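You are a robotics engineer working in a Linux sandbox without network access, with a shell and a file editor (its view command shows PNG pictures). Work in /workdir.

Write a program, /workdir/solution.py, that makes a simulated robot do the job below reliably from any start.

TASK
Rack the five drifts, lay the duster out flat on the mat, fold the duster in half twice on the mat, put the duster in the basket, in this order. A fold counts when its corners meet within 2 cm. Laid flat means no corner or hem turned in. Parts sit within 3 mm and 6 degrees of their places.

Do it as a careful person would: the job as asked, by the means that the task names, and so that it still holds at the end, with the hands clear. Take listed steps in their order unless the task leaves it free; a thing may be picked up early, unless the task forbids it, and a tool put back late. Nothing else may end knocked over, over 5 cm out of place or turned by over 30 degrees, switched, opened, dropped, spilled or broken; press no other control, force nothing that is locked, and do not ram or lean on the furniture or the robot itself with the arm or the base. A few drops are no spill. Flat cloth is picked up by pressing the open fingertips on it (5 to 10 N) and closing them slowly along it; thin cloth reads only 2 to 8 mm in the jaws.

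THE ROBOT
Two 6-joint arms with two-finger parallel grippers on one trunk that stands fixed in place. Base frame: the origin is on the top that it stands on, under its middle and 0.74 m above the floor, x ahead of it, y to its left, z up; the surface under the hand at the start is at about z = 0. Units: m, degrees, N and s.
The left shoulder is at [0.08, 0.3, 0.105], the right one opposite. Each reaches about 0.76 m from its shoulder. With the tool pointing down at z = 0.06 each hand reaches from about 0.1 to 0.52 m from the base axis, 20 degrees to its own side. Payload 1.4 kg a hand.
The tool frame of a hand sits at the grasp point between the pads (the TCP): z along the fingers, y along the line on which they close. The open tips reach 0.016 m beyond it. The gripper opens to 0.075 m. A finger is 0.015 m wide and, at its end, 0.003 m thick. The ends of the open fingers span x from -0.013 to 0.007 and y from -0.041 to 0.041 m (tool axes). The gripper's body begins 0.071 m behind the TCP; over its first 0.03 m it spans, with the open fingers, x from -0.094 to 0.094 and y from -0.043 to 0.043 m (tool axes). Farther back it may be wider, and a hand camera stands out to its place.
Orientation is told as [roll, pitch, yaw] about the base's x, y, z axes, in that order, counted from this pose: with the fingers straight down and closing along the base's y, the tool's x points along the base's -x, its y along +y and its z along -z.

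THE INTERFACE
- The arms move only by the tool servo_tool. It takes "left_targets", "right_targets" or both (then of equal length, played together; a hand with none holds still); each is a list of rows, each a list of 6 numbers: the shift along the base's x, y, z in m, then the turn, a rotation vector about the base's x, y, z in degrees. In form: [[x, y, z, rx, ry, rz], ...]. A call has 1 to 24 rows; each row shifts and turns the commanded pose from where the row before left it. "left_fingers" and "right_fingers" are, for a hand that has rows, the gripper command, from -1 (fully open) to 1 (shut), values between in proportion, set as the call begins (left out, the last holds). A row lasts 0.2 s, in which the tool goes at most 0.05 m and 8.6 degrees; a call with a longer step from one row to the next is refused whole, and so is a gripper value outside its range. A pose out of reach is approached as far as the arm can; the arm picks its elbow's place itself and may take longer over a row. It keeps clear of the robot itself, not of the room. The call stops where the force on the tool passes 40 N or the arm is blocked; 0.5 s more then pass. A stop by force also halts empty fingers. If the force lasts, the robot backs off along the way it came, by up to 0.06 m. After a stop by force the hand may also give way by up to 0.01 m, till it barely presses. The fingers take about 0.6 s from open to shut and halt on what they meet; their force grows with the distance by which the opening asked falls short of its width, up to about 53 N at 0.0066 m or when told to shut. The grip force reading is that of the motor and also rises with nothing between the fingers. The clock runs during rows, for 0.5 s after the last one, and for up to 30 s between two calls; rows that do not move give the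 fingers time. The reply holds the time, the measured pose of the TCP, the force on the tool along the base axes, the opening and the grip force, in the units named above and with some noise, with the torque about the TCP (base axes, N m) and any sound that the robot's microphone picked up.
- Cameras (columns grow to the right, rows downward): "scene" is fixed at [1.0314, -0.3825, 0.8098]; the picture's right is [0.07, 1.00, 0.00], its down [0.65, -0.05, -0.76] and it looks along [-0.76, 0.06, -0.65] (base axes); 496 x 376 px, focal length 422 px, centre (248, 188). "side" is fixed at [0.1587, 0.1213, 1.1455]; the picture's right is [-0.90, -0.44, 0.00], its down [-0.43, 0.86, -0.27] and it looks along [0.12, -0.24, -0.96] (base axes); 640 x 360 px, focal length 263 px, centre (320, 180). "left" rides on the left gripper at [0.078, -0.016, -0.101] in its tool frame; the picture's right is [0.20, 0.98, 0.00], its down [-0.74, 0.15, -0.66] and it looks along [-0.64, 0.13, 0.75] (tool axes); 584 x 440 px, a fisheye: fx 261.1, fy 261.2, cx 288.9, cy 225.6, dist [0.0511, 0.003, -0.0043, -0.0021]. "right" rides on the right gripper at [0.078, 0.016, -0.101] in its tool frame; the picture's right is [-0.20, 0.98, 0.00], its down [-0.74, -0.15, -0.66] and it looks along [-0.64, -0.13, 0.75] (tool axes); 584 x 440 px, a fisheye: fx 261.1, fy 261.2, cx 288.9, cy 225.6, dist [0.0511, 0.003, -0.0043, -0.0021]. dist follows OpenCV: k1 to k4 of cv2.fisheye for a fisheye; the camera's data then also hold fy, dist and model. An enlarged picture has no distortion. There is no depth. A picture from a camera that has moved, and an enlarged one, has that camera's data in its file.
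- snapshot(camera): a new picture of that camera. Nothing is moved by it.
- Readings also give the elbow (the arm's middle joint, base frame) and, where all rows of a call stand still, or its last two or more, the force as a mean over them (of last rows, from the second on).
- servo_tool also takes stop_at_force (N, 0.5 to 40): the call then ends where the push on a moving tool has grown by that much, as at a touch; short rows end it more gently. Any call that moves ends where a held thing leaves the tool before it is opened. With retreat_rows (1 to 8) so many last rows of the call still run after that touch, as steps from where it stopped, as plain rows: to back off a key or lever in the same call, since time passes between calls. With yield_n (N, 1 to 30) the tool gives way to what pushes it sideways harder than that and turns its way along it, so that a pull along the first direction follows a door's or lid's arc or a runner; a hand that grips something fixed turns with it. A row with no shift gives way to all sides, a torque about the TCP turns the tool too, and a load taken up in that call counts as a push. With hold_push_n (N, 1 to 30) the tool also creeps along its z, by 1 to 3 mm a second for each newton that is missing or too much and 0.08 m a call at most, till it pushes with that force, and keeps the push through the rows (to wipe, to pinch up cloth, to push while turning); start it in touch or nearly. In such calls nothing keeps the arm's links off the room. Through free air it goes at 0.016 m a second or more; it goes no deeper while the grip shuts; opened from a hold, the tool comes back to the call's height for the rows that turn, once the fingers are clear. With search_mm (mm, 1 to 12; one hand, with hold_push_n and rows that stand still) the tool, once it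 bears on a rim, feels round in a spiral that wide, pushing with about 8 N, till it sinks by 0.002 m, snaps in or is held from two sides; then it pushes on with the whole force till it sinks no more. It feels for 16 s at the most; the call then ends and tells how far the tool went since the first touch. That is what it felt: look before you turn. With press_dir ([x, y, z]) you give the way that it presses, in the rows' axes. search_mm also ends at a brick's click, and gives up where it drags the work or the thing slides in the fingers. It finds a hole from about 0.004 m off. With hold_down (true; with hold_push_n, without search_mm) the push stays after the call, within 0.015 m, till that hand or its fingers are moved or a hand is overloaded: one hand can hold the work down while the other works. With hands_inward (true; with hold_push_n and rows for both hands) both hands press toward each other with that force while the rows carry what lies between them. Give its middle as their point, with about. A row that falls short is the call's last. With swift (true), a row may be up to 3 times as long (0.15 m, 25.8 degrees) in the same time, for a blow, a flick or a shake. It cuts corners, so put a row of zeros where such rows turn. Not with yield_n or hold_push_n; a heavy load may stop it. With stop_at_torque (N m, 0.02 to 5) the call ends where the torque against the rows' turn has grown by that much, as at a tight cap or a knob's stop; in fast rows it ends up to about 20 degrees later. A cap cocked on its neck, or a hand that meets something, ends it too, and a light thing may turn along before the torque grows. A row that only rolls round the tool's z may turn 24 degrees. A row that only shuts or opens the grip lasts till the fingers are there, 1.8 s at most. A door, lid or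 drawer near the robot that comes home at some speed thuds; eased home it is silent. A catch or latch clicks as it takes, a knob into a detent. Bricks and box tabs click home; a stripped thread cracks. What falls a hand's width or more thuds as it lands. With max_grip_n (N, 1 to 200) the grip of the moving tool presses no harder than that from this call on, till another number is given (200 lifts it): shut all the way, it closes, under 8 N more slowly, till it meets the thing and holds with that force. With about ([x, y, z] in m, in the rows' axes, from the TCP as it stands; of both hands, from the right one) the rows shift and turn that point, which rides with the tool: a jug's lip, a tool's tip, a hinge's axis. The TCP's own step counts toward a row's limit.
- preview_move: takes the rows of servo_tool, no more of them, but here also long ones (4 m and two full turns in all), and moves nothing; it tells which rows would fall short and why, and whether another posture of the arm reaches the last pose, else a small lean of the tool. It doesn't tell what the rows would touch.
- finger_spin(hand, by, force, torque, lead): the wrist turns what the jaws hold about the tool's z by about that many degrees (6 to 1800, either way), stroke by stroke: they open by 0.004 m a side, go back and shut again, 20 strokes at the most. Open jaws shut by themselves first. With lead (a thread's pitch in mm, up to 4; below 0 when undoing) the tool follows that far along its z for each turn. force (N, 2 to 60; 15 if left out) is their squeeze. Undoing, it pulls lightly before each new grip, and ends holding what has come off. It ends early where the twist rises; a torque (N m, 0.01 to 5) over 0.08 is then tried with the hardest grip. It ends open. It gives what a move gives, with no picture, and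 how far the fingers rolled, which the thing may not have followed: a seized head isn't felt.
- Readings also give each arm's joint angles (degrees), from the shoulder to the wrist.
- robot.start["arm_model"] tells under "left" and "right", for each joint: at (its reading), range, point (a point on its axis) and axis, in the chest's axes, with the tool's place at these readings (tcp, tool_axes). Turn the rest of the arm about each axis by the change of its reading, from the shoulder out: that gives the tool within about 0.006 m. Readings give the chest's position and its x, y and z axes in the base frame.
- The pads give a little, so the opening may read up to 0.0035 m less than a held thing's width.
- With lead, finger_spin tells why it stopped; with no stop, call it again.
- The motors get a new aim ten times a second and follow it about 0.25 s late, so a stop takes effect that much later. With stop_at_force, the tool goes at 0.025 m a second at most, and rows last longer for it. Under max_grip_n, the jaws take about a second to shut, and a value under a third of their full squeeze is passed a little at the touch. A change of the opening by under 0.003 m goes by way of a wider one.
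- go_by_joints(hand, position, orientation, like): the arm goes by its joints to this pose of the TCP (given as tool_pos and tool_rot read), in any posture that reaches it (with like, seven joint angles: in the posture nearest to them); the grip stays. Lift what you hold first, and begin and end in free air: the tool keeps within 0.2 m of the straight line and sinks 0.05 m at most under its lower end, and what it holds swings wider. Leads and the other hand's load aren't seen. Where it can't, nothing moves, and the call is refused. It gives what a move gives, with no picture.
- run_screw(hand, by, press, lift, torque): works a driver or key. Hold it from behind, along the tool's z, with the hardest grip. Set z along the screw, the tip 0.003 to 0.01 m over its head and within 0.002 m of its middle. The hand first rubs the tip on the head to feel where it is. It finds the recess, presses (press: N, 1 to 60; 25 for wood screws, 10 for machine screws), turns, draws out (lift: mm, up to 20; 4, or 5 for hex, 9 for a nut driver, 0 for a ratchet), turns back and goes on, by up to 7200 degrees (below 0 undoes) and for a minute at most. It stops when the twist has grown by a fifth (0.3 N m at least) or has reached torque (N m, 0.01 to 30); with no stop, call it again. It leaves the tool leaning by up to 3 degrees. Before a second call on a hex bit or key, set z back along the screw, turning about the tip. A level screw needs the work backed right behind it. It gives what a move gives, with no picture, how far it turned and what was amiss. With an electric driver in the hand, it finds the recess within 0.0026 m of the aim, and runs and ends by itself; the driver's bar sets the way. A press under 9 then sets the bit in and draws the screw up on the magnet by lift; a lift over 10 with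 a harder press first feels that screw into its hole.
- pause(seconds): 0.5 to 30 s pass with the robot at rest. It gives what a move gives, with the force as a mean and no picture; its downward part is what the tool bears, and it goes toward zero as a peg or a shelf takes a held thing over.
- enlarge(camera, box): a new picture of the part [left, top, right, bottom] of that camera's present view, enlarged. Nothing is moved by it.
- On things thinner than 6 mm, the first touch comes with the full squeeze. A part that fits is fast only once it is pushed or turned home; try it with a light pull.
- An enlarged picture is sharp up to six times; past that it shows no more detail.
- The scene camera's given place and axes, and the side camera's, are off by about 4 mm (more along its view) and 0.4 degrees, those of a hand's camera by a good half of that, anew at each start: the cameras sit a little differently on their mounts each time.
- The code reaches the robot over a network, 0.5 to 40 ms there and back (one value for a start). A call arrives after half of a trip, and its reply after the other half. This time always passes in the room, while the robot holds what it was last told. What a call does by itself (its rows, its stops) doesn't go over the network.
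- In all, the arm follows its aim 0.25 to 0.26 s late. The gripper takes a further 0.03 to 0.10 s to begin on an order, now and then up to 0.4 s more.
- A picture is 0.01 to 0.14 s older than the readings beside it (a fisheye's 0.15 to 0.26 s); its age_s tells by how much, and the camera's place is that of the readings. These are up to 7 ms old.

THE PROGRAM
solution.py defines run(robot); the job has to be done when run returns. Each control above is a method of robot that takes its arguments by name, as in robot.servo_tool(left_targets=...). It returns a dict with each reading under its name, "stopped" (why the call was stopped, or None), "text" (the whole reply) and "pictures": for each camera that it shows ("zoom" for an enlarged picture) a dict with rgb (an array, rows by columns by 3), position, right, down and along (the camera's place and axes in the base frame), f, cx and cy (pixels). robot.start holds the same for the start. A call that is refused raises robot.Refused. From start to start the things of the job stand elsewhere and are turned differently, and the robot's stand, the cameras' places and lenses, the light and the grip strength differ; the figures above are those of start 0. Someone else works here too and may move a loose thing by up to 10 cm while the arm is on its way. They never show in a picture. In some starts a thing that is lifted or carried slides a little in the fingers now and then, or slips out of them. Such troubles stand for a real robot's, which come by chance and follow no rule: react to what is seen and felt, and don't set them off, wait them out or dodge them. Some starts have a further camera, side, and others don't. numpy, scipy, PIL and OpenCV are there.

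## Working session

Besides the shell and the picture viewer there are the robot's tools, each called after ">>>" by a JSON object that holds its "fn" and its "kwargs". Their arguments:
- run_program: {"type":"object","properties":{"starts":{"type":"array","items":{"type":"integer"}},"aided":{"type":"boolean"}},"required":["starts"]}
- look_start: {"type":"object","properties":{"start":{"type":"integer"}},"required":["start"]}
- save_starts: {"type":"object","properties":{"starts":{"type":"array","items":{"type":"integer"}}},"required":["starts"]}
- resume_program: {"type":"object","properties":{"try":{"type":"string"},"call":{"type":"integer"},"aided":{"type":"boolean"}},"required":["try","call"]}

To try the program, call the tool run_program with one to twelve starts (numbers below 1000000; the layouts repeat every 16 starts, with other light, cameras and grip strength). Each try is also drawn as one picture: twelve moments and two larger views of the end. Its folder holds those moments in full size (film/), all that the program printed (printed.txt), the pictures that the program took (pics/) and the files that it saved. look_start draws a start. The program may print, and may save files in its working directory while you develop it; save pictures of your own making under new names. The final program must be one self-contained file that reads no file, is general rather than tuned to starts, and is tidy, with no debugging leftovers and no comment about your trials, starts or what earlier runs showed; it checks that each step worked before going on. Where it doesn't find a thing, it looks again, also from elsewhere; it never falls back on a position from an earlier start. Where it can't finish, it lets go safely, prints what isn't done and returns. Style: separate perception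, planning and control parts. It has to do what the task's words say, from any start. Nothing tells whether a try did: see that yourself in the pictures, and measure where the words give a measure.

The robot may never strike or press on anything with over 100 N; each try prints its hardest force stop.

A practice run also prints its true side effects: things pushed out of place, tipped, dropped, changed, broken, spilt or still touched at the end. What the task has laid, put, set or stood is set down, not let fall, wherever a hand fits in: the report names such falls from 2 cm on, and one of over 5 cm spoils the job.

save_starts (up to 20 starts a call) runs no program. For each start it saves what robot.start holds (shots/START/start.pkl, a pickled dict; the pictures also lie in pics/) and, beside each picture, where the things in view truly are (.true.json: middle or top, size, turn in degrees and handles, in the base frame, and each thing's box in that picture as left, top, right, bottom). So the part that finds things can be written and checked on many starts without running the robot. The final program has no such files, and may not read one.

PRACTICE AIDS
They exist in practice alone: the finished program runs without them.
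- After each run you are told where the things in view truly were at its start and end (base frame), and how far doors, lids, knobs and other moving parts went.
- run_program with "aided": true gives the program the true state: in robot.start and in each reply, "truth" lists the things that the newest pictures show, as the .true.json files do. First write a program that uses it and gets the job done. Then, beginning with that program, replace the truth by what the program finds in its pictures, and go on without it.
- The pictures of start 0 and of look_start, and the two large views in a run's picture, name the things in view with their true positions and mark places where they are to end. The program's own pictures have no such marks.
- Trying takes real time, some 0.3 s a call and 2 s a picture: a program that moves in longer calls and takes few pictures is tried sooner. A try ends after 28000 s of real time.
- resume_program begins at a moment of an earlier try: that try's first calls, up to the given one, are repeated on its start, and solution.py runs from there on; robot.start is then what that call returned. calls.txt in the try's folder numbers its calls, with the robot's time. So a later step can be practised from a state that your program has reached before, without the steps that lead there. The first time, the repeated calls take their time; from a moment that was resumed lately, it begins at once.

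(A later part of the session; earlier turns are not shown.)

```bash
cd /workdir && cat src/82_duster.py src/90_run.py
```

```text
# ======================================================================================
# The job: the duster
# ======================================================================================

PINCH_PUSH = {"hold_push_n": 8, "press_dir": [0, 0, -1]}
STROKE_PUSH = {"hold_push_n": 6, "press_dir": [0, 0, -1]}
CARRY = 0.14
MOST_ATTEMPTS, MOST_MOVES = 8, 24


class Dusting:
    """Lays the duster flat on the mat, folds it twice and puts it in the basket."""

    def __init__(self, rig, mat, rack):
        self.rig, self.mat, self.rack = rig, mat, rack
        self.random = np.random.default_rng(0)
        self.views, self.basket = [], None
        self.holding = set()

    def run(self):
        for _ in range(MOST_ATTEMPTS):
            try:
                self.stow(self.fold_again(self.fold(self.flatten())))
                return
            except Mishap as mishap:
                print(f"The duster: {mishap}.")
                self.free_hands()
        raise GiveUp("the duster would not stay folded")

    # ---------------------------------------------------------------- looking

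    def glance(self, reach=0.25):
        """The duster's outline as the cameras show it from where they are, or None."""
        middle = at_height(self.mat.frame.centre + [0.04, reach - 0.25], 0.0)
        self.views = [self.rig.look_closer(camera, middle, reach) for camera in self.rig.fixed] + list(map(self.rig.look, HANDS))
        return find_duster(self.views, self.mat, self.rack)

    def survey(self):
        """Finds the basket and the duster's outline, with both hands out of the way."""
        rig = self.rig
        for left, right, reach in ((lookout(LEFT, self.mat), lookout(RIGHT, self.mat), 0.25),
                                   (overlooking(LEFT, 20), overlooking(RIGHT, 35), 0.42),
                                   (lookout(LEFT, self.mat), overlooking(RIGHT, -30), 0.42)):
            any(rig.travel({LEFT: left, RIGHT: right}, opening=JAW_SPAN) for _ in range(3))
            outline = self.glance(reach)
            self.basket = find_basket(self.views + list(map(rig.look, rig.fixed)), self.mat)
            if self.basket and outline and outline.tips and (reach > 0.25 or self.mat.beyond(outline.middle) < 0):
                return outline
        raise GiveUp("the duster was not found" if self.basket else "the basket was not found")

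    def check_unmoved(self, outline):
        view = self.rig.look_closer(next(iter(self.rig.fixed)), at_height(outline.middle, 0.0), 0.28)
        need(not has_moved(self.views[0], view, self.mat), "it is not where it was")

    # ---------------------------------------------------------------- handling

    def holds(self, hand):
        return 0.0004 < self.rig.opening(hand) < 0.02

    def fingertips(self, hands):
        return np.array([self.rig.pose(hand).at(TIP) for hand in hands])

    def hover_over(self, poses, opening):
        need(self.rig.travel({hand: within_reach(hand, pose.moved(0.045 * UP)) for hand, pose in poses.items()}, opening), "the way was blocked")
        for hand in poses:
            self.rig.look(hand)

    def touch_down(self, poses, opening=None):
        self.rig.line(shifted(poses, 0.015 * UP), opening=opening)
        self.rig.settle(shifted(poses, 0.013 * UP), within=0.003, tries=2)
        need(self.rig.line(shifted(poses, -0.004 * UP), speed=CREEP, free=False), "the hand did not get down to it")

    def shut_on_cloth(self, hands):
        """Presses the open fingertips down and shuts them along the cloth."""
        self.rig.hold(hands, rows=5, **PINCH_PUSH)
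        self.rig.hold(hands, rows=6, opening=0.0, **PINCH_PUSH)
        self.holding.update(hands)
        self.lift(hands, 0.025, opening=0.0)

    def lift(self, hands, height, opening=None):
        goals = {hand: self.rig.pose(hand).moved(height * UP) for hand in hands}
        self.rig.line(goals, opening=opening)
        self.rig.settle(goals, within=0.012, tries=2)

    def pinch(self, grips, outline):
        """Takes hold of the cloth; a hand that misses tries once more, a little farther in."""
        self.hover_over({hand: grip.pose for hand, grip in grips.items()}, JAW_SPAN)
        self.check_unmoved(outline)
        for deeper in (0.0, 0.007):
            poses = {hand: grip.pose.moved(at_height(deeper * grip.tip.inward, 0.0)) for hand, grip in grips.items()}
            self.touch_down(poses, {hand: grips[hand].opening + deeper for hand in poses})
            self.shut_on_cloth(poses)
            grips = {hand: grip for hand, grip in grips.items() if not self.holds(hand)}
            if not grips:
                return
        raise Mishap("the fingers missed it")

    def carry(self, *stretches):
        for stations in stretches:
            need(self.rig.line(*stations, speed=CARRY, opening=0.0), "the move was cut short")
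            need(all(map(self.holds, self.holding)), "it slipped out of the fingers")

    def release(self, hands):
        """Opens the fingers just above the cloth and draws them back."""
        rig = self.rig
        poses = {hand: rig.pose(hand) for hand in hands}
        rig.hold(poses, rows=2, opening={hand: min(0.05, 0.016 / (abs(pose.axes[2, 1]) + 1e-3)) for hand, pose in poses.items()})
        back = {hand: pose.moved(0.01 * UP - 0.025 * pose.axes[:, 2]) for hand, pose in poses.items()}
        rig.line(back, shifted(back, 0.03 * UP), speed=2 * CREEP)
        self.holding -= set(poses)

    def free_hands(self):
        """Lowers whatever the hands still hold onto the mat and opens them."""
        rig = self.rig
        self.holding = set(filter(self.holds, self.holding))
        tips = {hand: rig.pose(hand).at(TIP) for hand in self.holding}
        if not tips:
            return
        middle = np.mean(list(tips.values()), axis=0)
        if middle[2] > 0.07 or middle[0] > self.mat.table_rim - 0.05:
            for hand in set(HANDS) - self.holding:
                rig.travel({hand: lookout(hand, self.mat)}, opening=JAW_SPAN)
            above = shifted({hand: rig.pose(hand) for hand in tips}, max(0.12 - middle[2], 0.0) * UP)
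            rig.line(above, shifted(above, at_height(flat_place(self.mat) + [0.03, 0.03] - middle[:2], 0.0)))
        for z, speed in ((0.05, SLOW), (0.025, CREEP)):
            rig.line({hand: set_lower(hand, rig.pose(hand), z) for hand in tips}, speed=speed)
        self.release(tips)

    def stroke(self, starts, ends):
        """Presses shut fingertips on the cloth and draws it along the mat, each hand from its start to its end."""
        rig, poses = self.rig, pressing({hand: at_height(start, CLOTH_LEVEL) for hand, start in starts.items()})
        self.hover_over(poses, 0.01)
        self.touch_down(poses)
        rig.hold(poses, rows=6, **STROKE_PUSH)
        shifts = np.array([ends[hand] - starts[hand] for hand in poses])
        goals = self.fingertips(poses)[:, :2] + shifts
        for _ in range(14):
            tips = self.fingertips(poses)
            rest = dot(goals - tips[:, :2], unit(shifts)).max()
            if rest < 0.002:
                break
            tips[:, :2] += np.clip(rest / 2, 0.004, 0.05) / rest * (goals - tips[:, :2])
            if not rig.line(pressing(dict(zip(poses, tips))), speed=2 * CREEP, free=False, **STROKE_PUSH):
                break
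        self.lift(poses, 0.05)

    def gather(self, neck, back):
        """Shuts the right hand round all the corners that lie at a neck, and round those that it holds already.

        To see that none is left, it lifts them and draws them back towards this bearing. Returns the neck that it took.
        """
        rig = self.rig
        for _ in range(3):
            poses = {RIGHT: at_neck(neck)}
            if RIGHT in self.holding:
                rig.line(shifted(poses, 0.04 * UP), shifted(poses, 0.018 * UP))
                rig.look(RIGHT)
                rig.settle(shifted(poses, 0.015 * UP), within=0.003, tries=2)
            self.touch_down(poses, JAW_SPAN)
            self.shut_on_cloth(poses)
            need(self.holds(RIGHT), "the fingers missed its corners")
            self.carry([shifted(poses, at_height(0.055 * heading(back), 0.06))])
            outline = self.glance()
            if not cloth_left_at(neck, self.views):
                return neck
            neck = need(outline, "it was lost from sight").neck(neck.yaw)
        raise Mishap("a corner would not come along")

    # ---------------------------------------------------------------- the steps

    def let_hang(self):
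        """Lets the held hem fall open over the table's rim, provided that enough lies on the table to bear it."""
        self.release([RIGHT])
        self.rig.travel({RIGHT: lookout(RIGHT, self.mat)}, opening=JAW_SPAN)
        outline = self.glance()
        need(outline and outline.area > 0.45, "too little of it lies on the table")
        self.release([LEFT])

    def flatten(self):
        """Moves the duster until it lies flat on the mat. Returns its outline."""
        history, passed_over = ["start"], np.full(2, np.inf)
        for _ in range(MOST_MOVES):
            outline = self.survey()
            if is_spread(outline) and self.mat.beyond(outline.rim).max() < 0.02:
                return outline
            try:
                if outline.area > 0.45 and self.mat.beyond(outline.rim).max() > 0.018 and history[-4:] != 4 * ["back"] and {"edge", "hem"} & set(history[-4:]):
                    history.append("back")
                    self.stroke(*drawing_back(outline, self.mat))
                    continue
                move = (next_laying(outline, history, self.mat)
                        or drawing_out(tip_to_draw(outline, passed_over, self.mat, self.basket, self.random), self.mat))
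                history.append(move.kind)
                passed_over = move.grips[min(move.grips)].spot
                self.pinch(move.grips, outline)
                self.carry(*move.stretches)
                passed_over = self.rig.pose(min(move.grips)).at(TIP)[:2]
                if passed_over[0] > self.mat.table_rim:
                    self.let_hang()
                else:
                    self.release(move.grips)
            except Mishap as mishap:
                print(f"The duster: {mishap}.")
                self.free_hands()
        raise GiveUp("the duster would not lie flat")

    def fold(self, flat):
        """Folds the flat duster in half and draws the upper corners onto the lower ones. Returns the outline."""
        move = need(first_fold(flat, self.mat), "its middle was not found")
        self.pinch(move.grips, flat)
        self.carry(*move.stretches)
        self.release(HANDS)
        for strokes in itertools.count():
            outline = self.survey()
            ends = need(open_corners(outline), "the first fold is out of shape")
            off = [(corner, shift) for corner, shift in ends if length(shift) > 0.005 + 0.0005 * strokes]
            if not off:
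                return outline
            need(strokes < 6, "the first fold is not true")
            corner, shift = min(off, key=lambda end: end[1] @ end[0].inward)
            self.stroke({RIGHT: corner.deeper(0.04).point}, {RIGHT: corner.deeper(0.04).point + shift})

    def fold_again(self, halved):
        """Hangs the halved duster by one end, trails the other one and brings the two together. Returns the outline."""
        rig, neck = self.rig, halved.neck(45.0)
        aside = {LEFT: making_way(rig.pose(LEFT).at(TIP), at_neck(neck), self.basket)}
        self.carry([aside])
        rig.settle(aside, within=0.004)
        self.hover_over({RIGHT: at_neck(neck)}, JAW_SPAN)
        self.gather(need(self.glance(), "it was lost from sight").neck(45.0), -90.0)
        left, right = (rig.pose(hand).at(TIP)[:2] for hand in HANDS)
        span = length(left - neck.centre) - 0.006
        self.carry(*trailing_end(left, right, span, self.mat))
        neck = need(self.glance(), "it was lost from sight").neck(TRAIL_BEARING + 135)
        self.carry(doubling_back(neck, span))
        self.release([LEFT])
        rig.travel({LEFT: lookout(LEFT, self.mat)}, opening=JAW_SPAN)
        place = {RIGHT: at_neck(self.gather(neck, neck.yaw + 180))}
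        self.carry([shifted(place, 0.03 * UP), shifted(place, 0.01 * UP)])
        self.release([RIGHT])
        outline = self.survey()
        need(is_quartered(outline), "the second fold is not true")
        return outline

    def stow(self, quartered):
        """Takes the folded duster by its four corners and lays it in the basket."""
        neck = quartered.neck(TRAIL_BEARING + 135)
        self.hover_over({RIGHT: at_neck(neck)}, JAW_SPAN)
        neck = self.gather(neck, neck.yaw + 180)
        self.rig.travel({LEFT: overlooking(LEFT, 20)})
        self.carry(stowing(neck, self.basket))
        self.release([RIGHT])
        outline = self.survey()
        need(is_quartered(outline) and self.basket.beyond(outline.rim).max() < 0, "it does not lie folded in the basket")


# ======================================================================================
# The job as a whole
# ======================================================================================


def run(robot):
    rig, steps, undone = Rig(robot), [], ["racking the drifts", "folding the duster and putting it in the basket"]
    try:
        rack = search_for(rig, Rack, FOOT[RIGHT] + [0.18, -0.3], 0.24, (-88, -40, -65))
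        steps.append(Racking(rig, rack))
        steps[-1].run()
        undone.pop(0)
        steps.append(Dusting(rig, search_for(rig, Mat, FOOT[RIGHT] + [0.16, 0.05], 0.35, (-47, 0, 30)), rack))
        steps[-1].run()
        print("Done: the drifts are racked and the folded duster lies in the basket.")
    except (GiveUp, Mishap, robot.Refused) as trouble:
        print(f"Not done: {' and '.join(undone)} ({trouble}).")
        for step in steps[-1:]:
            step.free_hands()
```

```bash
cd /workdir && cat src/70_control.py src/60_paths.py && cat dev.py && cat exp/devlib.py exp/g0.py exp/k0.py exp/n1.py exp/m0.py mk show
```

```text
# ======================================================================================
# Control
# ======================================================================================

FAST, SLOW, CREEP = 0.2, 0.1, 0.03
TRAVEL_HEIGHT = 0.1
MOST_SHORTFALL = 0.02
JOINT_LAG = np.array([0.35, 1.15, 1.15, 1.1, 0.8, 0.8])


class Arm:
    """One arm: what it reads, where it truly is, and how far each joint's command leads its reading."""

    def __init__(self, hand, reply):
        self.hand = hand
        self.error = ArmError(hand)
        self.lag = JOINT_LAG.copy()
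        self.lead = np.zeros(6)
        self.free = True
        self.take_readings(reply)

    def take_readings(self, reply):
        axes = Rotation.from_euler("xyz", reply[f"{self.hand}_tool_rot"], degrees=True).as_matrix() @ FINGERS_DOWN
        self.read = Pose(np.array(reply[f"{self.hand}_tool_pos"]), axes)
        self.angles = joint_angles(self.hand, self.read)
        self.opening = reply[f"{self.hand}_grip_width"]

    @property
    def pose(self):
        return self.read.changed(self.error.of_tool(self.read))

    def angles_for(self, pose):
        """What the joints read when the tool truly is at this pose."""
        read = pose
        for _ in range(3):
            read = pose.changed(-self.error.of_tool(read))
        return np.clip(joint_angles(self.hand, within_reach(self.hand, read, 3.0)), JOINT_LOW + 2, JOINT_HIGH - 3)

    def commands_for(self, course, loaded):
        """The joint commands, from the present one on, that lead the joints along a course in spite of friction.

        A loaded arm also keeps the lead that its load takes.
        """
        lead, commands = np.clip(self.lead, -self.lag, self.lag), [self.angles + self.lead]
        load = loaded * (self.lead - lead)
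        for angles, change in zip(course, np.diff(course, axis=0, prepend=[self.angles])):
            lead = np.clip(lead + 60 * change * np.abs(change), -self.lag, self.lag)
            commands.append(np.clip(angles + lead + load, JOINT_LOW, JOINT_HIGH - 1))
        return np.array(commands)

    def note_move(self, reply, command, free):
        """Takes in the reply to a move that ended at this command. Moves through free air show how great the lags are."""
        before, lead_before = self.angles, self.lead
        self.take_readings(reply)
        self.error.forget_play(np.abs(self.angles - before))
        lead = np.zeros(6) if reply["stopped"] else command - self.angles
        if free and self.free:
            turned_back = (lead * lead_before < -0.2 * self.lag ** 2) & ((self.angles - before) * lead > 0.1 * self.lag)
            self.lag = np.clip(self.lag + 0.4 * turned_back * (np.abs(lead) - self.lag), 0.6 * JOINT_LAG, 1.4 * JOINT_LAG)
        self.lead, self.free = np.clip(lead, -self.lag, self.lag) if free else lead, free


class Rig:
    """The robot, moved in true poses and giving pictures that are tied to the table."""

    def __init__(self, robot):
        self.robot = robot
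        self.arms = {hand: Arm(hand, robot.start) for hand in HANDS}
        self.fixed = {name: View(picture) for name, picture in robot.start["pictures"].items() if name not in HANDS}
        self.slab = None

    def pose(self, hand):
        return self.arms[hand].pose

    def poses(self):
        return {hand: self.pose(hand) for hand in HANDS}

    def opening(self, hand):
        return self.arms[hand].opening

    def servo(self, rows, opening, **options):
        """Sends each hand's rows; `opening` is None, one width for all of these hands or a width for each."""
        for hand in rows:
            options[f"{hand}_targets"] = np.asarray(rows[hand], float).tolist()
            if opening is not None:
                width = opening[hand] if isinstance(opening, dict) else opening
                options[f"{hand}_fingers"] = float(np.clip(1 - 2 * width / JAW_SPAN, -1, 1))
        return self.robot.servo_tool(**options)

    def move(self, paths, speed=FAST, opening=None, free=True, **options):
        """Takes each hand through its poses, to end in free air or in touch. Returns whether the move ran to its end."""
        courses = {hand: np.array([self.arms[hand].angles, *map(self.arms[hand].angles_for, path)])
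                   for hand, path in paths.items()}
        courses, now = timed(courses, speed), {hand: arm.read for hand, arm in self.arms.items()}
        room = gap_between_arms({**now, **{hand: tool_pose(hand, course) for hand, course in courses.items()}}).min()
        if room < min(ARM_SPARE / 3, gap_between_arms(now) - 0.005):
            return False
        commands = in_short_rows({hand: self.arms[hand].commands_for(course, "hold_push_n" in options) for hand, course in courses.items()})
        done, rows, shortfall = 0, len(next(iter(commands.values()))) - 1, 0.0
        while done < rows:
            reply = self.servo({hand: rows_along(hand, angles[done:done + 25]) for hand, angles in commands.items()}, opening, **options)
            short = re.search(r"out of reach.*?row (\d+).*?short by ([\d.]+) m", reply["text"])
            done = done + int(short[1]) if short else min(done + 24, rows)
            for hand, angles in commands.items():
                self.arms[hand].note_move(reply, angles[done], free and not short)
            shortfall += max(float(short[2]), 0.003) if short else 0.0
            if reply["stopped"] or shortfall > MOST_SHORTFALL:
                return False
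        return True

    def line(self, *stations, speed=SLOW, **options):
        """Takes the hands straight from station to station, each a pose for every hand that moves."""
        now = self.poses()
        paths = {hand: straight(hand, now[hand], *(station[hand] for station in stations), count=2 + 6 // len(stations))
                 for hand in stations[0]}
        return self.move(steered(paths, now), speed, **options)

    def travel(self, goals, opening=None):
        """Takes the hands to their goals, over all that lies on the table."""
        def raised(poses):
            return {hand: within_reach(hand, pose.moved(max(TRAVEL_HEIGHT - pose.at(TIP)[2], 0.0) * UP))
                    for hand, pose in poses.items()}

        now = self.poses()
        above_now, above_goals = raised({hand: now[hand] for hand in goals}), raised(goals)
        return all(self.move({hand: straight(hand, now[hand], above_now[hand], count=3) + path
                              + straight(hand, above_goals[hand], goals[hand], count=3)
                              for hand, path in paths.items()}, opening=opening)
                   for paths in swings({**now, **above_now}, above_goals))

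    def settle(self, goals, within=0.002, tries=3):
        """Corrects what is left between the hands, in free air, and their goals."""
        for _ in range(tries):
            off = {hand: [goal] for hand, goal in goals.items() if length(goal.at(TIP) - self.pose(hand).at(TIP)) > within}
            if not off:
                break
            self.move(off, CREEP)

    def hold(self, hands, rows=1, opening=None, **options):
        """Keeps the hands' commands as they are for some rows, as for the fingers to move."""
        reply = self.servo({hand: np.zeros((rows, 6)) for hand in hands}, opening, **options)
        for hand in hands:
            self.arms[hand].take_readings(reply)

    def tie_to(self, slab):
        """Has all further pictures tied to this slab, or to none."""
        self.slab = slab
        for arm in self.arms.values():
            arm.error.loosen()

    def view(self, camera, picture):
        view = View(picture)
        view.hide(TRUNK_PARTS)
        for hand, arm in self.arms.items():
            view.hide(arm_parts(hand, arm.read if hand == camera else arm.pose, arm.opening, hand != camera))
        if camera in HANDS:
            self.arms[camera].error.learn(view, self.arms[camera].read, self.slab)
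        elif self.slab:
            tie(view, self.slab, view.position, np.zeros(6), np.diag(np.repeat([0.008, 1.1], 3) ** 2))
        return view

    def look(self, camera):
        return self.view(camera, self.robot.snapshot(camera=camera)["pictures"][camera])

    def look_closer(self, camera, point, radius):
        """An enlarged view of what lies within `radius` of a point."""
        whole = self.look(camera) if camera in HANDS else self.fixed[camera]
        size = np.array(whole.clear.shape[::-1])
        pixels = whole.project(point + at_height(radius * heading(np.arange(0, 360, 30)), 0.0))
        half = min((np.ptp(pixels, axis=0) / size).max(), 1.0) * size / 2
        middle = np.clip((pixels.min(axis=0) + pixels.max(axis=0)) / 2, half, size - half)
        box = np.append(middle - half, middle + half).round().astype(int).tolist()
        return self.view(camera, self.robot.enlarge(camera=camera, box=box)["pictures"]["zoom"])


def rows_along(hand, angles):
    return tool_pose(hand, angles[:-1]).step_to(tool_pose(hand, angles[1:]))


def in_short_rows(commands):
    """Each hand's joint commands, with more put in wherever a row would be too long for the robot."""
    rows = np.array([rows_along(hand, angles) for hand, angles in commands.items()])
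    pieces = 1 + np.maximum(length(rows[..., :3]) / 0.049, length(rows[..., 3:]) / 8.4).max(axis=0).astype(int)
    return {hand: np.vstack([angles[:1], *(np.linspace(a, b, n + 1)[1:] for a, b, n in zip(angles, angles[1:], pieces))])
            for hand, angles in commands.items()}


# ======================================================================================
# Planning: paths
# ======================================================================================

JOINT_SPARE = 7.0
BODY_SPARE, ARM_SPARE, AXIS_SPARE = 0.032, 0.038, 0.07
SWING_POSES = 12


def hardship(hand, poses):
    """Zero for poses that the arm takes with room to spare; grows with what is missing."""
    return (np.maximum(JOINT_SPARE - joint_room(hand, poses), 0.0)
            + 400 * np.maximum(BODY_SPARE - gap_to_body(hand, poses), 0.0)
            + 200 * np.maximum(AXIS_SPARE - length(poses.at(WRIST_IN_TOOL)[..., :2] - FOOT[hand]), 0.0))


def crowding(poses):
    """Zero where the two arms, at these poses, have room between them; grows with what is missing."""
    return 400 * np.maximum(ARM_SPARE - gap_between_arms(poses), 0.0)


def shifted(poses, shift):
    return {hand: pose.moved(shift) for hand, pose in poses.items()}


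def holding_pose(hand, tip, axes):
    """The pose that puts the fingertips at `tip`, as near to the given axes as the arm can take it."""
    lean, towards, twist = box_points(range(0, 90, 6), range(0, 360, 30), range(-90, 91, 15)).T
    options = Pose.placing(TIP, tip, leaning(lean, towards + arm_bearing(hand, tip)) @ turn(column(twist) * UP) @ axes)
    return options.item(np.argmin(30 * hardship(hand, options) + lean + 1.2 * np.abs(twist)))


def within_reach(hand, pose, spare=JOINT_SPARE - 1):
    """The pose with the fingers leant away from the shoulder, no more than the arm needs to get there."""
    options = Pose.placing(TIP, pose.at(TIP), leaning(np.arange(100.0), arm_bearing(hand, pose.position)) @ pose.axes)
    return options.item(np.argmax(np.minimum(joint_room(hand, options), spare) - 0.02 * np.arange(100)))


def straight(hand, *poses, count=8):
    """Poses along the straight lines from the first pose through the others."""
    return [within_reach(hand, start.changed(share * start.step_to(end)))
            for start, end in zip(poses, poses[1:]) for share in np.arange(1, count + 1) / count]


def steered(paths, resting):
    """The paths with the tools turned about their fingertips, smoothly and no more than is needed for room.

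    A hand without a path stays at its pose in `resting`.
    """
    stacks = {hand: Pose.stacked(path) for hand, path in paths.items()}
    count = len(next(iter(paths.values())))

    def turned(x):
        return {hand: Pose.placing(TIP, stack.at(TIP), turn(turns) @ stack.axes)
                for (hand, stack), turns in zip(stacks.items(), x.reshape(count, -1, 3).swapaxes(0, 1))}

    def misfit(x):
        poses, turns = {**resting, **turned(x)}, x.reshape(count, -1)
        lacks = np.stack([crowding(poses), *(hardship(hand, poses[hand]) for hand in paths)], axis=1)
        return np.hstack([15 * lacks, 0.5 * turns, 2 * np.diff(turns, axis=0, prepend=0)]).ravel()

    x = np.zeros(3 * count * len(paths))
    if misfit(x).max() > 10:
        links = np.kron(np.eye(count) + np.eye(count, k=-1), np.ones((1 + 7 * len(paths), 3 * len(paths))))
        x = least_squares(misfit, x, jac_sparsity=links, x_scale=20.0, ftol=1e-3, max_nfev=25).x
    return {hand: [stack.item(i) for i in range(count)] for hand, stack in turned(x).items()}


def swing(hand, start, end, other):
    """Poses along a curve of the joints from start to end that keeps clear of the body and the other arm.

    `other` is the pose of the other hand. The fingertips stay as high as at the lower end.
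    """
    first, last = joint_angles(hand, start), joint_angles(hand, end)
    floor = min(start.at(TIP)[2], end.at(TIP)[2]) - 0.005
    share = column(np.linspace(0, 1, SWING_POSES + 1)[1:-1])
    bows = np.random.default_rng(0).normal(size=(200, 1, 6)) * np.linspace(0, 50, 200)[:, None, None]
    for tried in (bows[:1], bows):
        courses = first + share * (last - first) + 4 * share * (1 - share) * tried
        poses = tool_pose(hand, np.clip(courses, JOINT_LOW + JOINT_SPARE, JOINT_HIGH - JOINT_SPARE))
        room = np.min([gap_to_body(hand, poses) - BODY_SPARE, poses.at(TIP)[..., 2] - floor,
                       gap_between_arms({hand: poses, OTHER[hand]: other}) - ARM_SPARE], axis=0)
        missing = np.maximum(-room, 0.0).sum(axis=1)
        if missing[0] < 0.005:
            break
    best = np.argmin(3000 * missing + length(tried[:, 0]))
    return [poses.item((best, i)) for i in range(len(share))] + [end]


def swings(starts, goals):
    """Moves, each a path for one hand or both, that take the hands from `starts` to `goals` without meeting."""
    plans = []
    for order in itertools.permutations(goals):
        poses, paths, room = dict(starts), {}, ARM_SPARE
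        for hand in order:
            paths[hand] = swing(hand, starts[hand], goals[hand], poses[OTHER[hand]])
            room = min(room, gap_between_arms({**poses, hand: Pose.stacked(paths[hand])}).min())
            poses[hand] = goals[hand]
        if len(paths) == 1 or gap_between_arms({hand: Pose.stacked(paths[hand]) for hand in HANDS}).min() > ARM_SPARE:
            return [paths]
        plans.append((room, [{hand: paths[hand]} for hand in order]))
    return max(plans, key=lambda plan: plan[0])[1]


def timed(courses, speed):
    """For each hand's course of joint angles, the angles after each row of a move that starts and ends gently."""
    def resampled(course, shares):
        return np.stack([np.interp(shares, np.linspace(0, 1, len(course)), joint) for joint in course.T], axis=1)

    shares = np.linspace(0, 1, 200)
    times = []
    for hand, course in courses.items():
        angles = resampled(course, shares)
        steps = tool_pose(hand, angles[:-1]).step_to(tool_pose(hand, angles[1:]))
        times += [length(steps[:, :3]) / speed, length(steps[:, 3:]) / 40.0, np.abs(np.diff(angles, axis=0)).max(axis=1) / 60.0]
    clock = np.append(0.0, np.cumsum(np.max(times, axis=0) + 1e-6))
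    for count in itertools.count(2):
        pace = np.minimum(np.minimum(np.arange(1, count + 1) / 2, np.arange(count, 0, -1) ** 1.5 / 8), 1.0)
        if 0.2 * pace.sum() >= clock[-1]:
            moments = np.interp(np.cumsum(pace) / pace.sum() * clock[-1], clock, shares)
            return {hand: resampled(course, moments) for hand, course in courses.items()}
"""offline helpers"""
import glob,pickle,sys,json,time
for _f in sorted(glob.glob('/workdir/src/*.py')): exec(compile(open(_f).read(),_f,'exec'))
np.set_printoptions(suppress=True,linewidth=200,precision=4)
def shots(run):
    out=[]
    with open(f'/workdir/runs/{run}/shots.pkl','rb') as f:
        while True:
            try: tag,cam,pic,st=pickle.load(f)
            except EOFError: break
            pic['rgb']=cv2.imdecode(pic['rgb'],1); out.append((tag,cam,pic,st))
    return out
def pose_of(st,h): return Pose(np.array(st[h+'_tool_pos']),Rotation.from_euler('xyz',st[h+'_tool_rot'],degrees=True).as_matrix()@FINGERS_DOWN)
def view_of(pic,st):
    v=View(pic)
    for h in HANDS: v.hide(arm_parts(h,pose_of(st,h),st[h+"_grip_width"],False))
    return v
def tile(ims,cols,out='/workdir/my/m.png',w=None,labels=None):
    ims=[np.ascontiguousarray(np.clip(i,0,255).astype(np.uint8)) for i in ims]
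    ims=[np.dstack([i]*3) if i.ndim==2 else i for i in ims]
    if w: ims=[cv2.resize(i,(w,i.shape[0]*w//i.shape[1]),interpolation=cv2.INTER_AREA) for i in ims]
    if labels:
        for i,l in zip(ims,labels): cv2.putText(i,str(l),(2,11),0,0.4,(0,0,0),2); cv2.putText(i,str(l),(2,11),0,0.4,(255,255,255),1)
    H=max(i.shape[0] for i in ims);W=max(i.shape[1] for i in ims)
    ims=[np.pad(i,((0,H-i.shape[0]),(0,W-i.shape[1]),(0,0))) for i in ims]
    while len(ims)%cols: ims.append(ims[0]*0)
    cv2.imwrite(out,np.vstack([np.hstack(ims[i:i+cols]) for i in range(0,len(ims),cols)])[:,:,::-1])
def true(st,name): return next(t for t in st['truth'] if t['name'].startswith(name))
def kept(run):
    out=[]
    with open(f'/workdir/runs/{run}/views.pkl','rb') as f:
        while True:
            try: tag,n,vs,truth,extra=pickle.load(f)
            except EOFError: break
            out.append((tag,n,vs,truth,extra))
    return out
def unpack(d):
    v=View.__new__(View); v.__dict__.update(d); v.rgb=cv2.imdecode(d['rgb'],1).astype(np.float32); v.clear=cv2.imdecode(d['clear'],0); return v
def top(v,chart,z=0.004):
    rgb,sh=v.look_up(at_height(chart.places(),z)); return rgb*(0.45+0.55*sh[...,None])
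def states(run,which=(0,),w=230,tag_='state',cell=0.0015):
    ims=[];lab=[]
    for tag,n,vs,truth,ex in kept(run):
        if tag!=tag_: continue
        c=ex['mat']['centre']; ch=Chart(c-[0.17,0.27],c+[0.28,0.3],cell)
        for k in which:
            im=np.ascontiguousarray(top(unpack(vs[k]),ch))
            for i,p in enumerate(truth.get('duster',{}).get('own_corners',[])): cv2.putText(im,str(i),tuple((ch.pixel(p)+[-6,6]).astype(int).tolist()),0,0.6,(0,160,255),2)
            ims.append(im); lab.append(f'{run[9:]} #{n} {truth.get("duster",{}).get("lies_open","")}')
    return ims,lab
def pic(path):
    d=json.load(open(path[:-4]+'.json')); d['rgb']=cv2.imread(path)[:,:,::-1]; return View(d)
NAMES=['red','purple','blue','green','orange']
def rack_of(ex): return Rack(Frame(**ex['rack']))
def true_drifts(tr,rack):
    r0=np.array(tr['mat']['top'][:2])+[-0.005,-0.335]
    return [(Drift(i,at_height(rack.frame.to_base(np.array(tr[n+' bearing drift']['centre'][:2])-r0),tr[n+' bearing drift']['centre'][2]),UP),tr[n+' bearing drift']['tilt']) for i,n in enumerate(NAMES)]
def raws(run,k=0,tag_='state'):
    R=[(unpack(vs[k]).rgb,f'{run[9:]} #{n} {tr.get("duster",{}).get("lies_open","")}') for tag,n,vs,tr,ex in kept(run) if tag==tag_ and len(vs)>k]
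    return [r[0] for r in R],[r[1] for r in R]
def state(run,n0):
    for tag,n,vs,tr,ex in kept(run):
        if n==n0 and tag=='state':
            mat=Mat(Frame(**ex['mat'])); views=[unpack(v) for v in vs]
            return find_duster(views,mat,rack_of(ex)),mat,views,tr
def replay(move,mat,verbose=True):
    now={h:lookout(h,mat) for h in HANDS}; now.update({h:g.pose.moved(0.03*UP) for h,g in move.grips.items()})
    for stations in move.stretches:
        paths={h:straight(h,now[h],*(s[h] for s in stations),count=2+6//len(stations)) for h in stations[0]}
        paths=steered(paths,now)
        for i in range(len(paths[RIGHT])):
            now={**now,**{h:p[i] for h,p in paths.items()}}
            if verbose: print(' '.join(f'{h[0]} {now[h].at(TIP).round(2)} {joint_angles(h,now[h]).round().astype(int)} b{gap_to_body(h,now[h]):.3f}' for h in paths),f'gap {gap_between_arms(now):.3f}')
        if verbose: print()
def story(run):
    """top views of the states, labelled with the move that led to each"""
    import re
    ev=[(int(m[1]),(m[3] or 's')[0]+('!' if m[4]=='False' else '')) for m in re.finditer(r'#(\d+)\] (MOVED (\w+) (\w+)|STROKED)',open(f'/workdir/runs/{run}/log.txt').read())]
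    ims,lab=states(run); out=[]
    for l in lab:
        n=int(l.split('#')[1].split()[0]); b=[k for m,k in ev if m<n]; out.append(l+' '+(b[-1].upper() if b else ''))
    return ims,out
def film(run,cols=4,w=420,k=0):
    R=[(unpack(vs[min(k,len(vs)-1)]).rgb,f'{run[9:]} #{n} {tag}') for tag,n,vs,tr,ex in kept(run)]
    tile([r[0] for r in R],cols,w=w,labels=[r[1] for r in R])
def cached():
    for run,n,chart,bits,shape,ex,tr,b in pickle.load(open('/tmp/states.pkl','rb')):
        mask=np.unpackbits(bits)[:shape[0]*shape[1]].reshape(shape).astype(bool)
        yield run,n,Outline(chart,mask,[]),Mat(Frame(**ex['mat'])),tr,Basket(Frame(np.array(b['centre'][:2]),b['yaw']))
def worst(move,mat):
    now={h:lookout(h,mat) for h in HANDS}; now.update({h:g.pose.moved(0.03*UP) for h,g in move.grips.items()}); out=[]
    for stations in move.stretches:
        paths=steered({h:straight(h,now[h],*(s[h] for s in stations),count=2+6//len(stations)) for h in stations[0]},now)
        c=timed({h:joint_angles(h,Pose.stacked([now[h]]+p)) for h,p in paths.items()},0.14); P={h:tool_pose(h,a) for h,a in c.items()}
        out.append((min(gap_to_body(h,p).min() for h,p in P.items()),min(joint_room(h,p).min() for h,p in P.items()),gap_between_arms({**now,**P}).min()))
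        now={**now,**{h:p[-1] for h,p in paths.items()}}
    return np.array(out)


# ---------------- development only ----------------
import pickle, time, traceback
real_run=run
np.set_printoptions(suppress=True,linewidth=200,precision=3)
_LOG=open('log.txt','w')
def log(*a): print(f'[{SPY.t:.0f}s #{SPY.n}]',*a,file=_LOG,flush=True)
class Spy:
    def __init__(s,robot):
        global SPY; SPY=s
        s.r=robot; s.Refused=robot.Refused; s.start=dict(robot.start); s.t=0; s.n=0; s.truth={}; s.last={}; s.t0=time.time()
        s.see(s.start)
        if 'left_tool_pos' not in s.start: s.start.update({k:v for k,v in s.pause(seconds=0.5).items() if k!='pictures'})
        s.start['pictures']=dict(s.start.get('pictures') or {}); s.start['pictures'].pop('zoom',None)
        if 'scene' not in s.start['pictures']:
            for c in ('scene','side'): s.start['pictures'].update(s.snapshot(camera=c)['pictures'])
    def see(s,r):
        s.t=r.get('time_s',s.t); s.last.update({k:v for k,v in r.items() if k!='pictures'})
        for t in r.get('truth') or []: s.truth[t['name']]=t
    def __getattr__(s,name):
        def f(**k):
            r=getattr(s.r,name)(**k); s.n+=1; s.see(r)
            if r.get('stopped'): log('  STOPPED:',r['stopped'])
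            for l in r['text'].split('\n'):
                if not l.startswith(('left_','right_','time_s','chest','taken','left joints','right joints','stops so','stopped in')) and 'times;' not in l: log('  txt:',l[:200],*([r.get('left_joint angles'),r.get('right_joint angles')] if 'reach' in l else []))
            return r
        return f
def pack(v):
    d=dict(v.__dict__); d['rgb']=cv2.imencode('.png',v.rgb.astype(np.uint8))[1]; d['clear']=cv2.imencode('.png',v.clear)[1]; return d
def keep(tag,views,**extra):
    with open('views.pkl','ab') as f: pickle.dump((tag,SPY.n,[pack(v) for v in views],dict(SPY.truth),extra),f)
def cloth_truth(tag=''):
    t=SPY.truth.get('duster')
    if t: log(tag,'TRUE',t['own_corners'],t['lies_open'],t['top_z']); return np.array(t['own_corners'])
def show(rig,h,tag=''):
    log(tag,h,rig.pose(h).at(TIP),'w',rig.opening(h),'F',SPY.last.get(h+'_wrist_force'),'g',SPY.last.get(h+'_grasp_force'))
def run(robot):
    try: main(Spy(robot))
    except Exception as e:
        log(traceback.format_exc()); print('CRASH',repr(e)[:200],[(f.name,f.lineno) for f in traceback.extract_tb(e.__traceback__)][-4:])
    print('real',round(time.time()-SPY.t0),'cpu',round(time.process_time()))
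def setup(robot):
    rig=Rig(robot)
    mat=find_slab(Mat,rig.look_closer('scene',np.array([0.22,-0.25,0]),0.35),Chart.around(np.array([0.22,-0.25]),0.35,0.005)); rig.tie_to(mat)
    rack=Rack(Frame(mat.frame.centre+[-0.005,-0.335],0.0))
    return Dusting(rig,mat,rack)
def racked(robot):
    rig=Rig(robot); rack=search_for(rig,Rack,np.array([0.24,-0.6]),0.24,(-88,-40,-65))
    try:
        if not globals().get('SKIP'): Racking(rig,rack).run()
    except GiveUp as e: print('Not racked',e)
    log('RACKED')
    return Dusting(rig,search_for(rig,Mat,np.array([0.22,-0.25]),0.35,(-47,0,30)),rack)
def corner_tips(o):
    """near-right, far-right, far-left, near-left"""
    return [max(o.tips,key=lambda t:t.point@d) for d in ([-1,-1],[1,-1],[1,1],[-1,1])]
def peek(D,tag='peek'): keep(tag,[D.rig.look_closer('scene',at_height(D.mat.frame.centre+[0.08,0],0.05),0.27)],mat=D.mat.frame.__dict__); cloth_truth(tag)
@after(Rig,"hold")
def _(s,r,hands,*a,**k):
    if 'hold_push_n' in k and k.get('opening') is None: log('  press',{h:(mm(s.pose(h).at(TIP)),SPY.last[h+'_wrist_force'][2]) for h in hands})
def open_out(D,most=9):
    last,held=None,np.full(2,np.inf)
    for _ in range(most):
        o=D.survey(); move=None
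        if last=='edge' and o.area>0.5: return o
        if o.area>0.62 or last=='diagonal': move=laying_by_edge(o,D.mat)
        if not move and last!='diagonal': move=laying_by_diagonal(o,D.mat)
        move=move or drawing_out(tip_to_draw(o,held,D.random),D.mat)
        if D.carry_out(move,o): last,held=move.kind,D.rig.pose(RIGHT).at(TIP)[:2]
def drag_back(D,o):
    c=corner_tips(o); goal=flat_place(D.mat).corners([DUSTER_SIDE-0.05]*2)
    D.stroke({RIGHT:c[0].point+0.035*c[0].inward,LEFT:c[3].point+0.035*c[3].inward},{RIGHT:goal[0],LEFT:goal[3]})
    log('STROKED',{h:mm(D.rig.pose(h).at(TIP)[:2]-goal[i]) for h,i in ((RIGHT,0),(LEFT,3))})
def ex(s): return dict(mat=s.mat.frame.__dict__,rack=s.rack.frame.__dict__)
def spread():
    t=SPY.truth.get('duster')
    if not t: return ''
    c=np.array(t['own_corners']); return ' '.join(f'{i}{j}:{1000*length(c[i]-c[j]):.0f}' for i,j in itertools.combinations(range(4),2) if length(c[i]-c[j])<0.1)+f' open {t["lies_open"]}'
PHASE=['state']
def before(cls,name):
    old=getattr(cls,name)
    def deco(f):
        def g(s,*a,**k):
            f(s,*a,**k); return old(s,*a,**k)
        setattr(cls,name,g)
    return deco
for _n in ('flatten','fold','fold_again','stow'):
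    @before(Dusting,_n)
    def _(s,*a,_n=_n): PHASE[0]='state' if _n=='flatten' else _n; log('PHASE',_n,spread())
@after(Dusting,'stow')
def _(s,r,*a): log('PHASE done',spread())
@after(Dusting,'glance')
def _(s,r,*a):
    cloth_truth('STATE'); keep(PHASE[0],s.views,**ex(s))
    if r: log('  area',round(r.area,2),mm(r.sides()),spread(),*([[(mm(t.point),round(float(t.cover),2)) for t in r.tips]] if PHASE[0]=='state' else []))
KIND=[None]
def noted(f):
    def g(*a):
        move=f(*a)
        if move: KIND[0]=move.kind; log('MOVED',move.kind,True,{h:(mm(g.spot),round(g.yaw),round(float(np.degrees(np.arccos(min(1,-g.pose.axes[2,2]))))),round(float(g.opening),3),round(g.cost)) for h,g in move.grips.items()})
        return move
    return g
laying=noted(laying); drawing_out=noted(drawing_out)
@after(Dusting,'stroke')
def _(s,r,starts,ends,*a): log('STROKED',{h:(mm(starts[h]),mm(ends[h]-starts[h]),mm(s.rig.pose(h).at(TIP)[:2]-ends[h])) for h in ends})
@after(Dusting,'shut_on_cloth')
def _(s,r,hands): log('  shut',{h:(s.rig.opening(h),SPY.last[h+'_grasp_force']) for h in hands})
@before(Dusting,'shut_on_cloth')
def _(s,hands):
    if PHASE[0]!='state':
        for h in hands: keep('tip',[s.rig.look_closer(h,s.rig.pose(h).at(TIP),0.06)],**ex(s))
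@before(Dusting,'gather')
def _(s,neck,back): log('GATHER',mm(neck.centre))
@after(Rig,'line')
def _(s,r,*a,**k):
    if 'hold_push_n' in k: log('  drag',r,{h:(mm(s.pose(h).at(TIP)),SPY.last[h+'_wrist_force'],s.arms[h].angles.round().tolist(),s.arms[h].lead.round().tolist()) for h in a[0]})
_oc=open_corners
def open_corners(o):
    r=_oc(o); t=SPY.truth.get('duster')
    if r and t:
        c=np.array(t['own_corners'])
        for k,(corner,shift) in enumerate(r):
            p=c[np.argsort(length(c[:,:2]-corner.point))[:2]]; p=p[p[:,2].argsort()]
            log('  OPEN',k,mm(shift),'true',mm(p[0]-p[1]),'upper err',mm(corner.point-p[1,:2]))
    return r
def main(robot):
    D=setup(robot); D.fold(D.survey())
MOST_ATTEMPTS,MOST_MOVES=1,16
_carry=Dusting.carry
def carry(s,*st):
    for i,x in enumerate(st):
        _carry(s,x)
        if KIND[0] in('edge','hem') and i==0: keep('hang',[s.rig.look_closer('scene',at_height(flat_place(s.mat)+[-0.05,0.0],0.17),0.22)],**ex(s))
Dusting.carry=carry
def main(robot):
    D=racked(robot)
    try: D.fold(D.flatten()); print('Done')
    except (GiveUp,Mishap) as e: print('Not done',e)
#!/bin/bash
# ./mk eN  -> dev build ; ./mk -> final build
cd /workdir
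if [ -z "$1" ]; then cat src/*.py > solution.py; else cat src/*.py exp/devlib.py $(for a in "$@"; do echo exp/$a.py; done) > solution.py; fi
python3 -m py_compile solution.py
#!/bin/bash
cd /workdir; r=$(ls runs | tail -1); echo $r; cut -c1-170 runs/$r/log.txt | grep -v -e "'name'" -e " press " -e "SAY real"; python3 - <<F
from dev import *
film('$r',cols=${1:-4},w=${2:-380})
F
```

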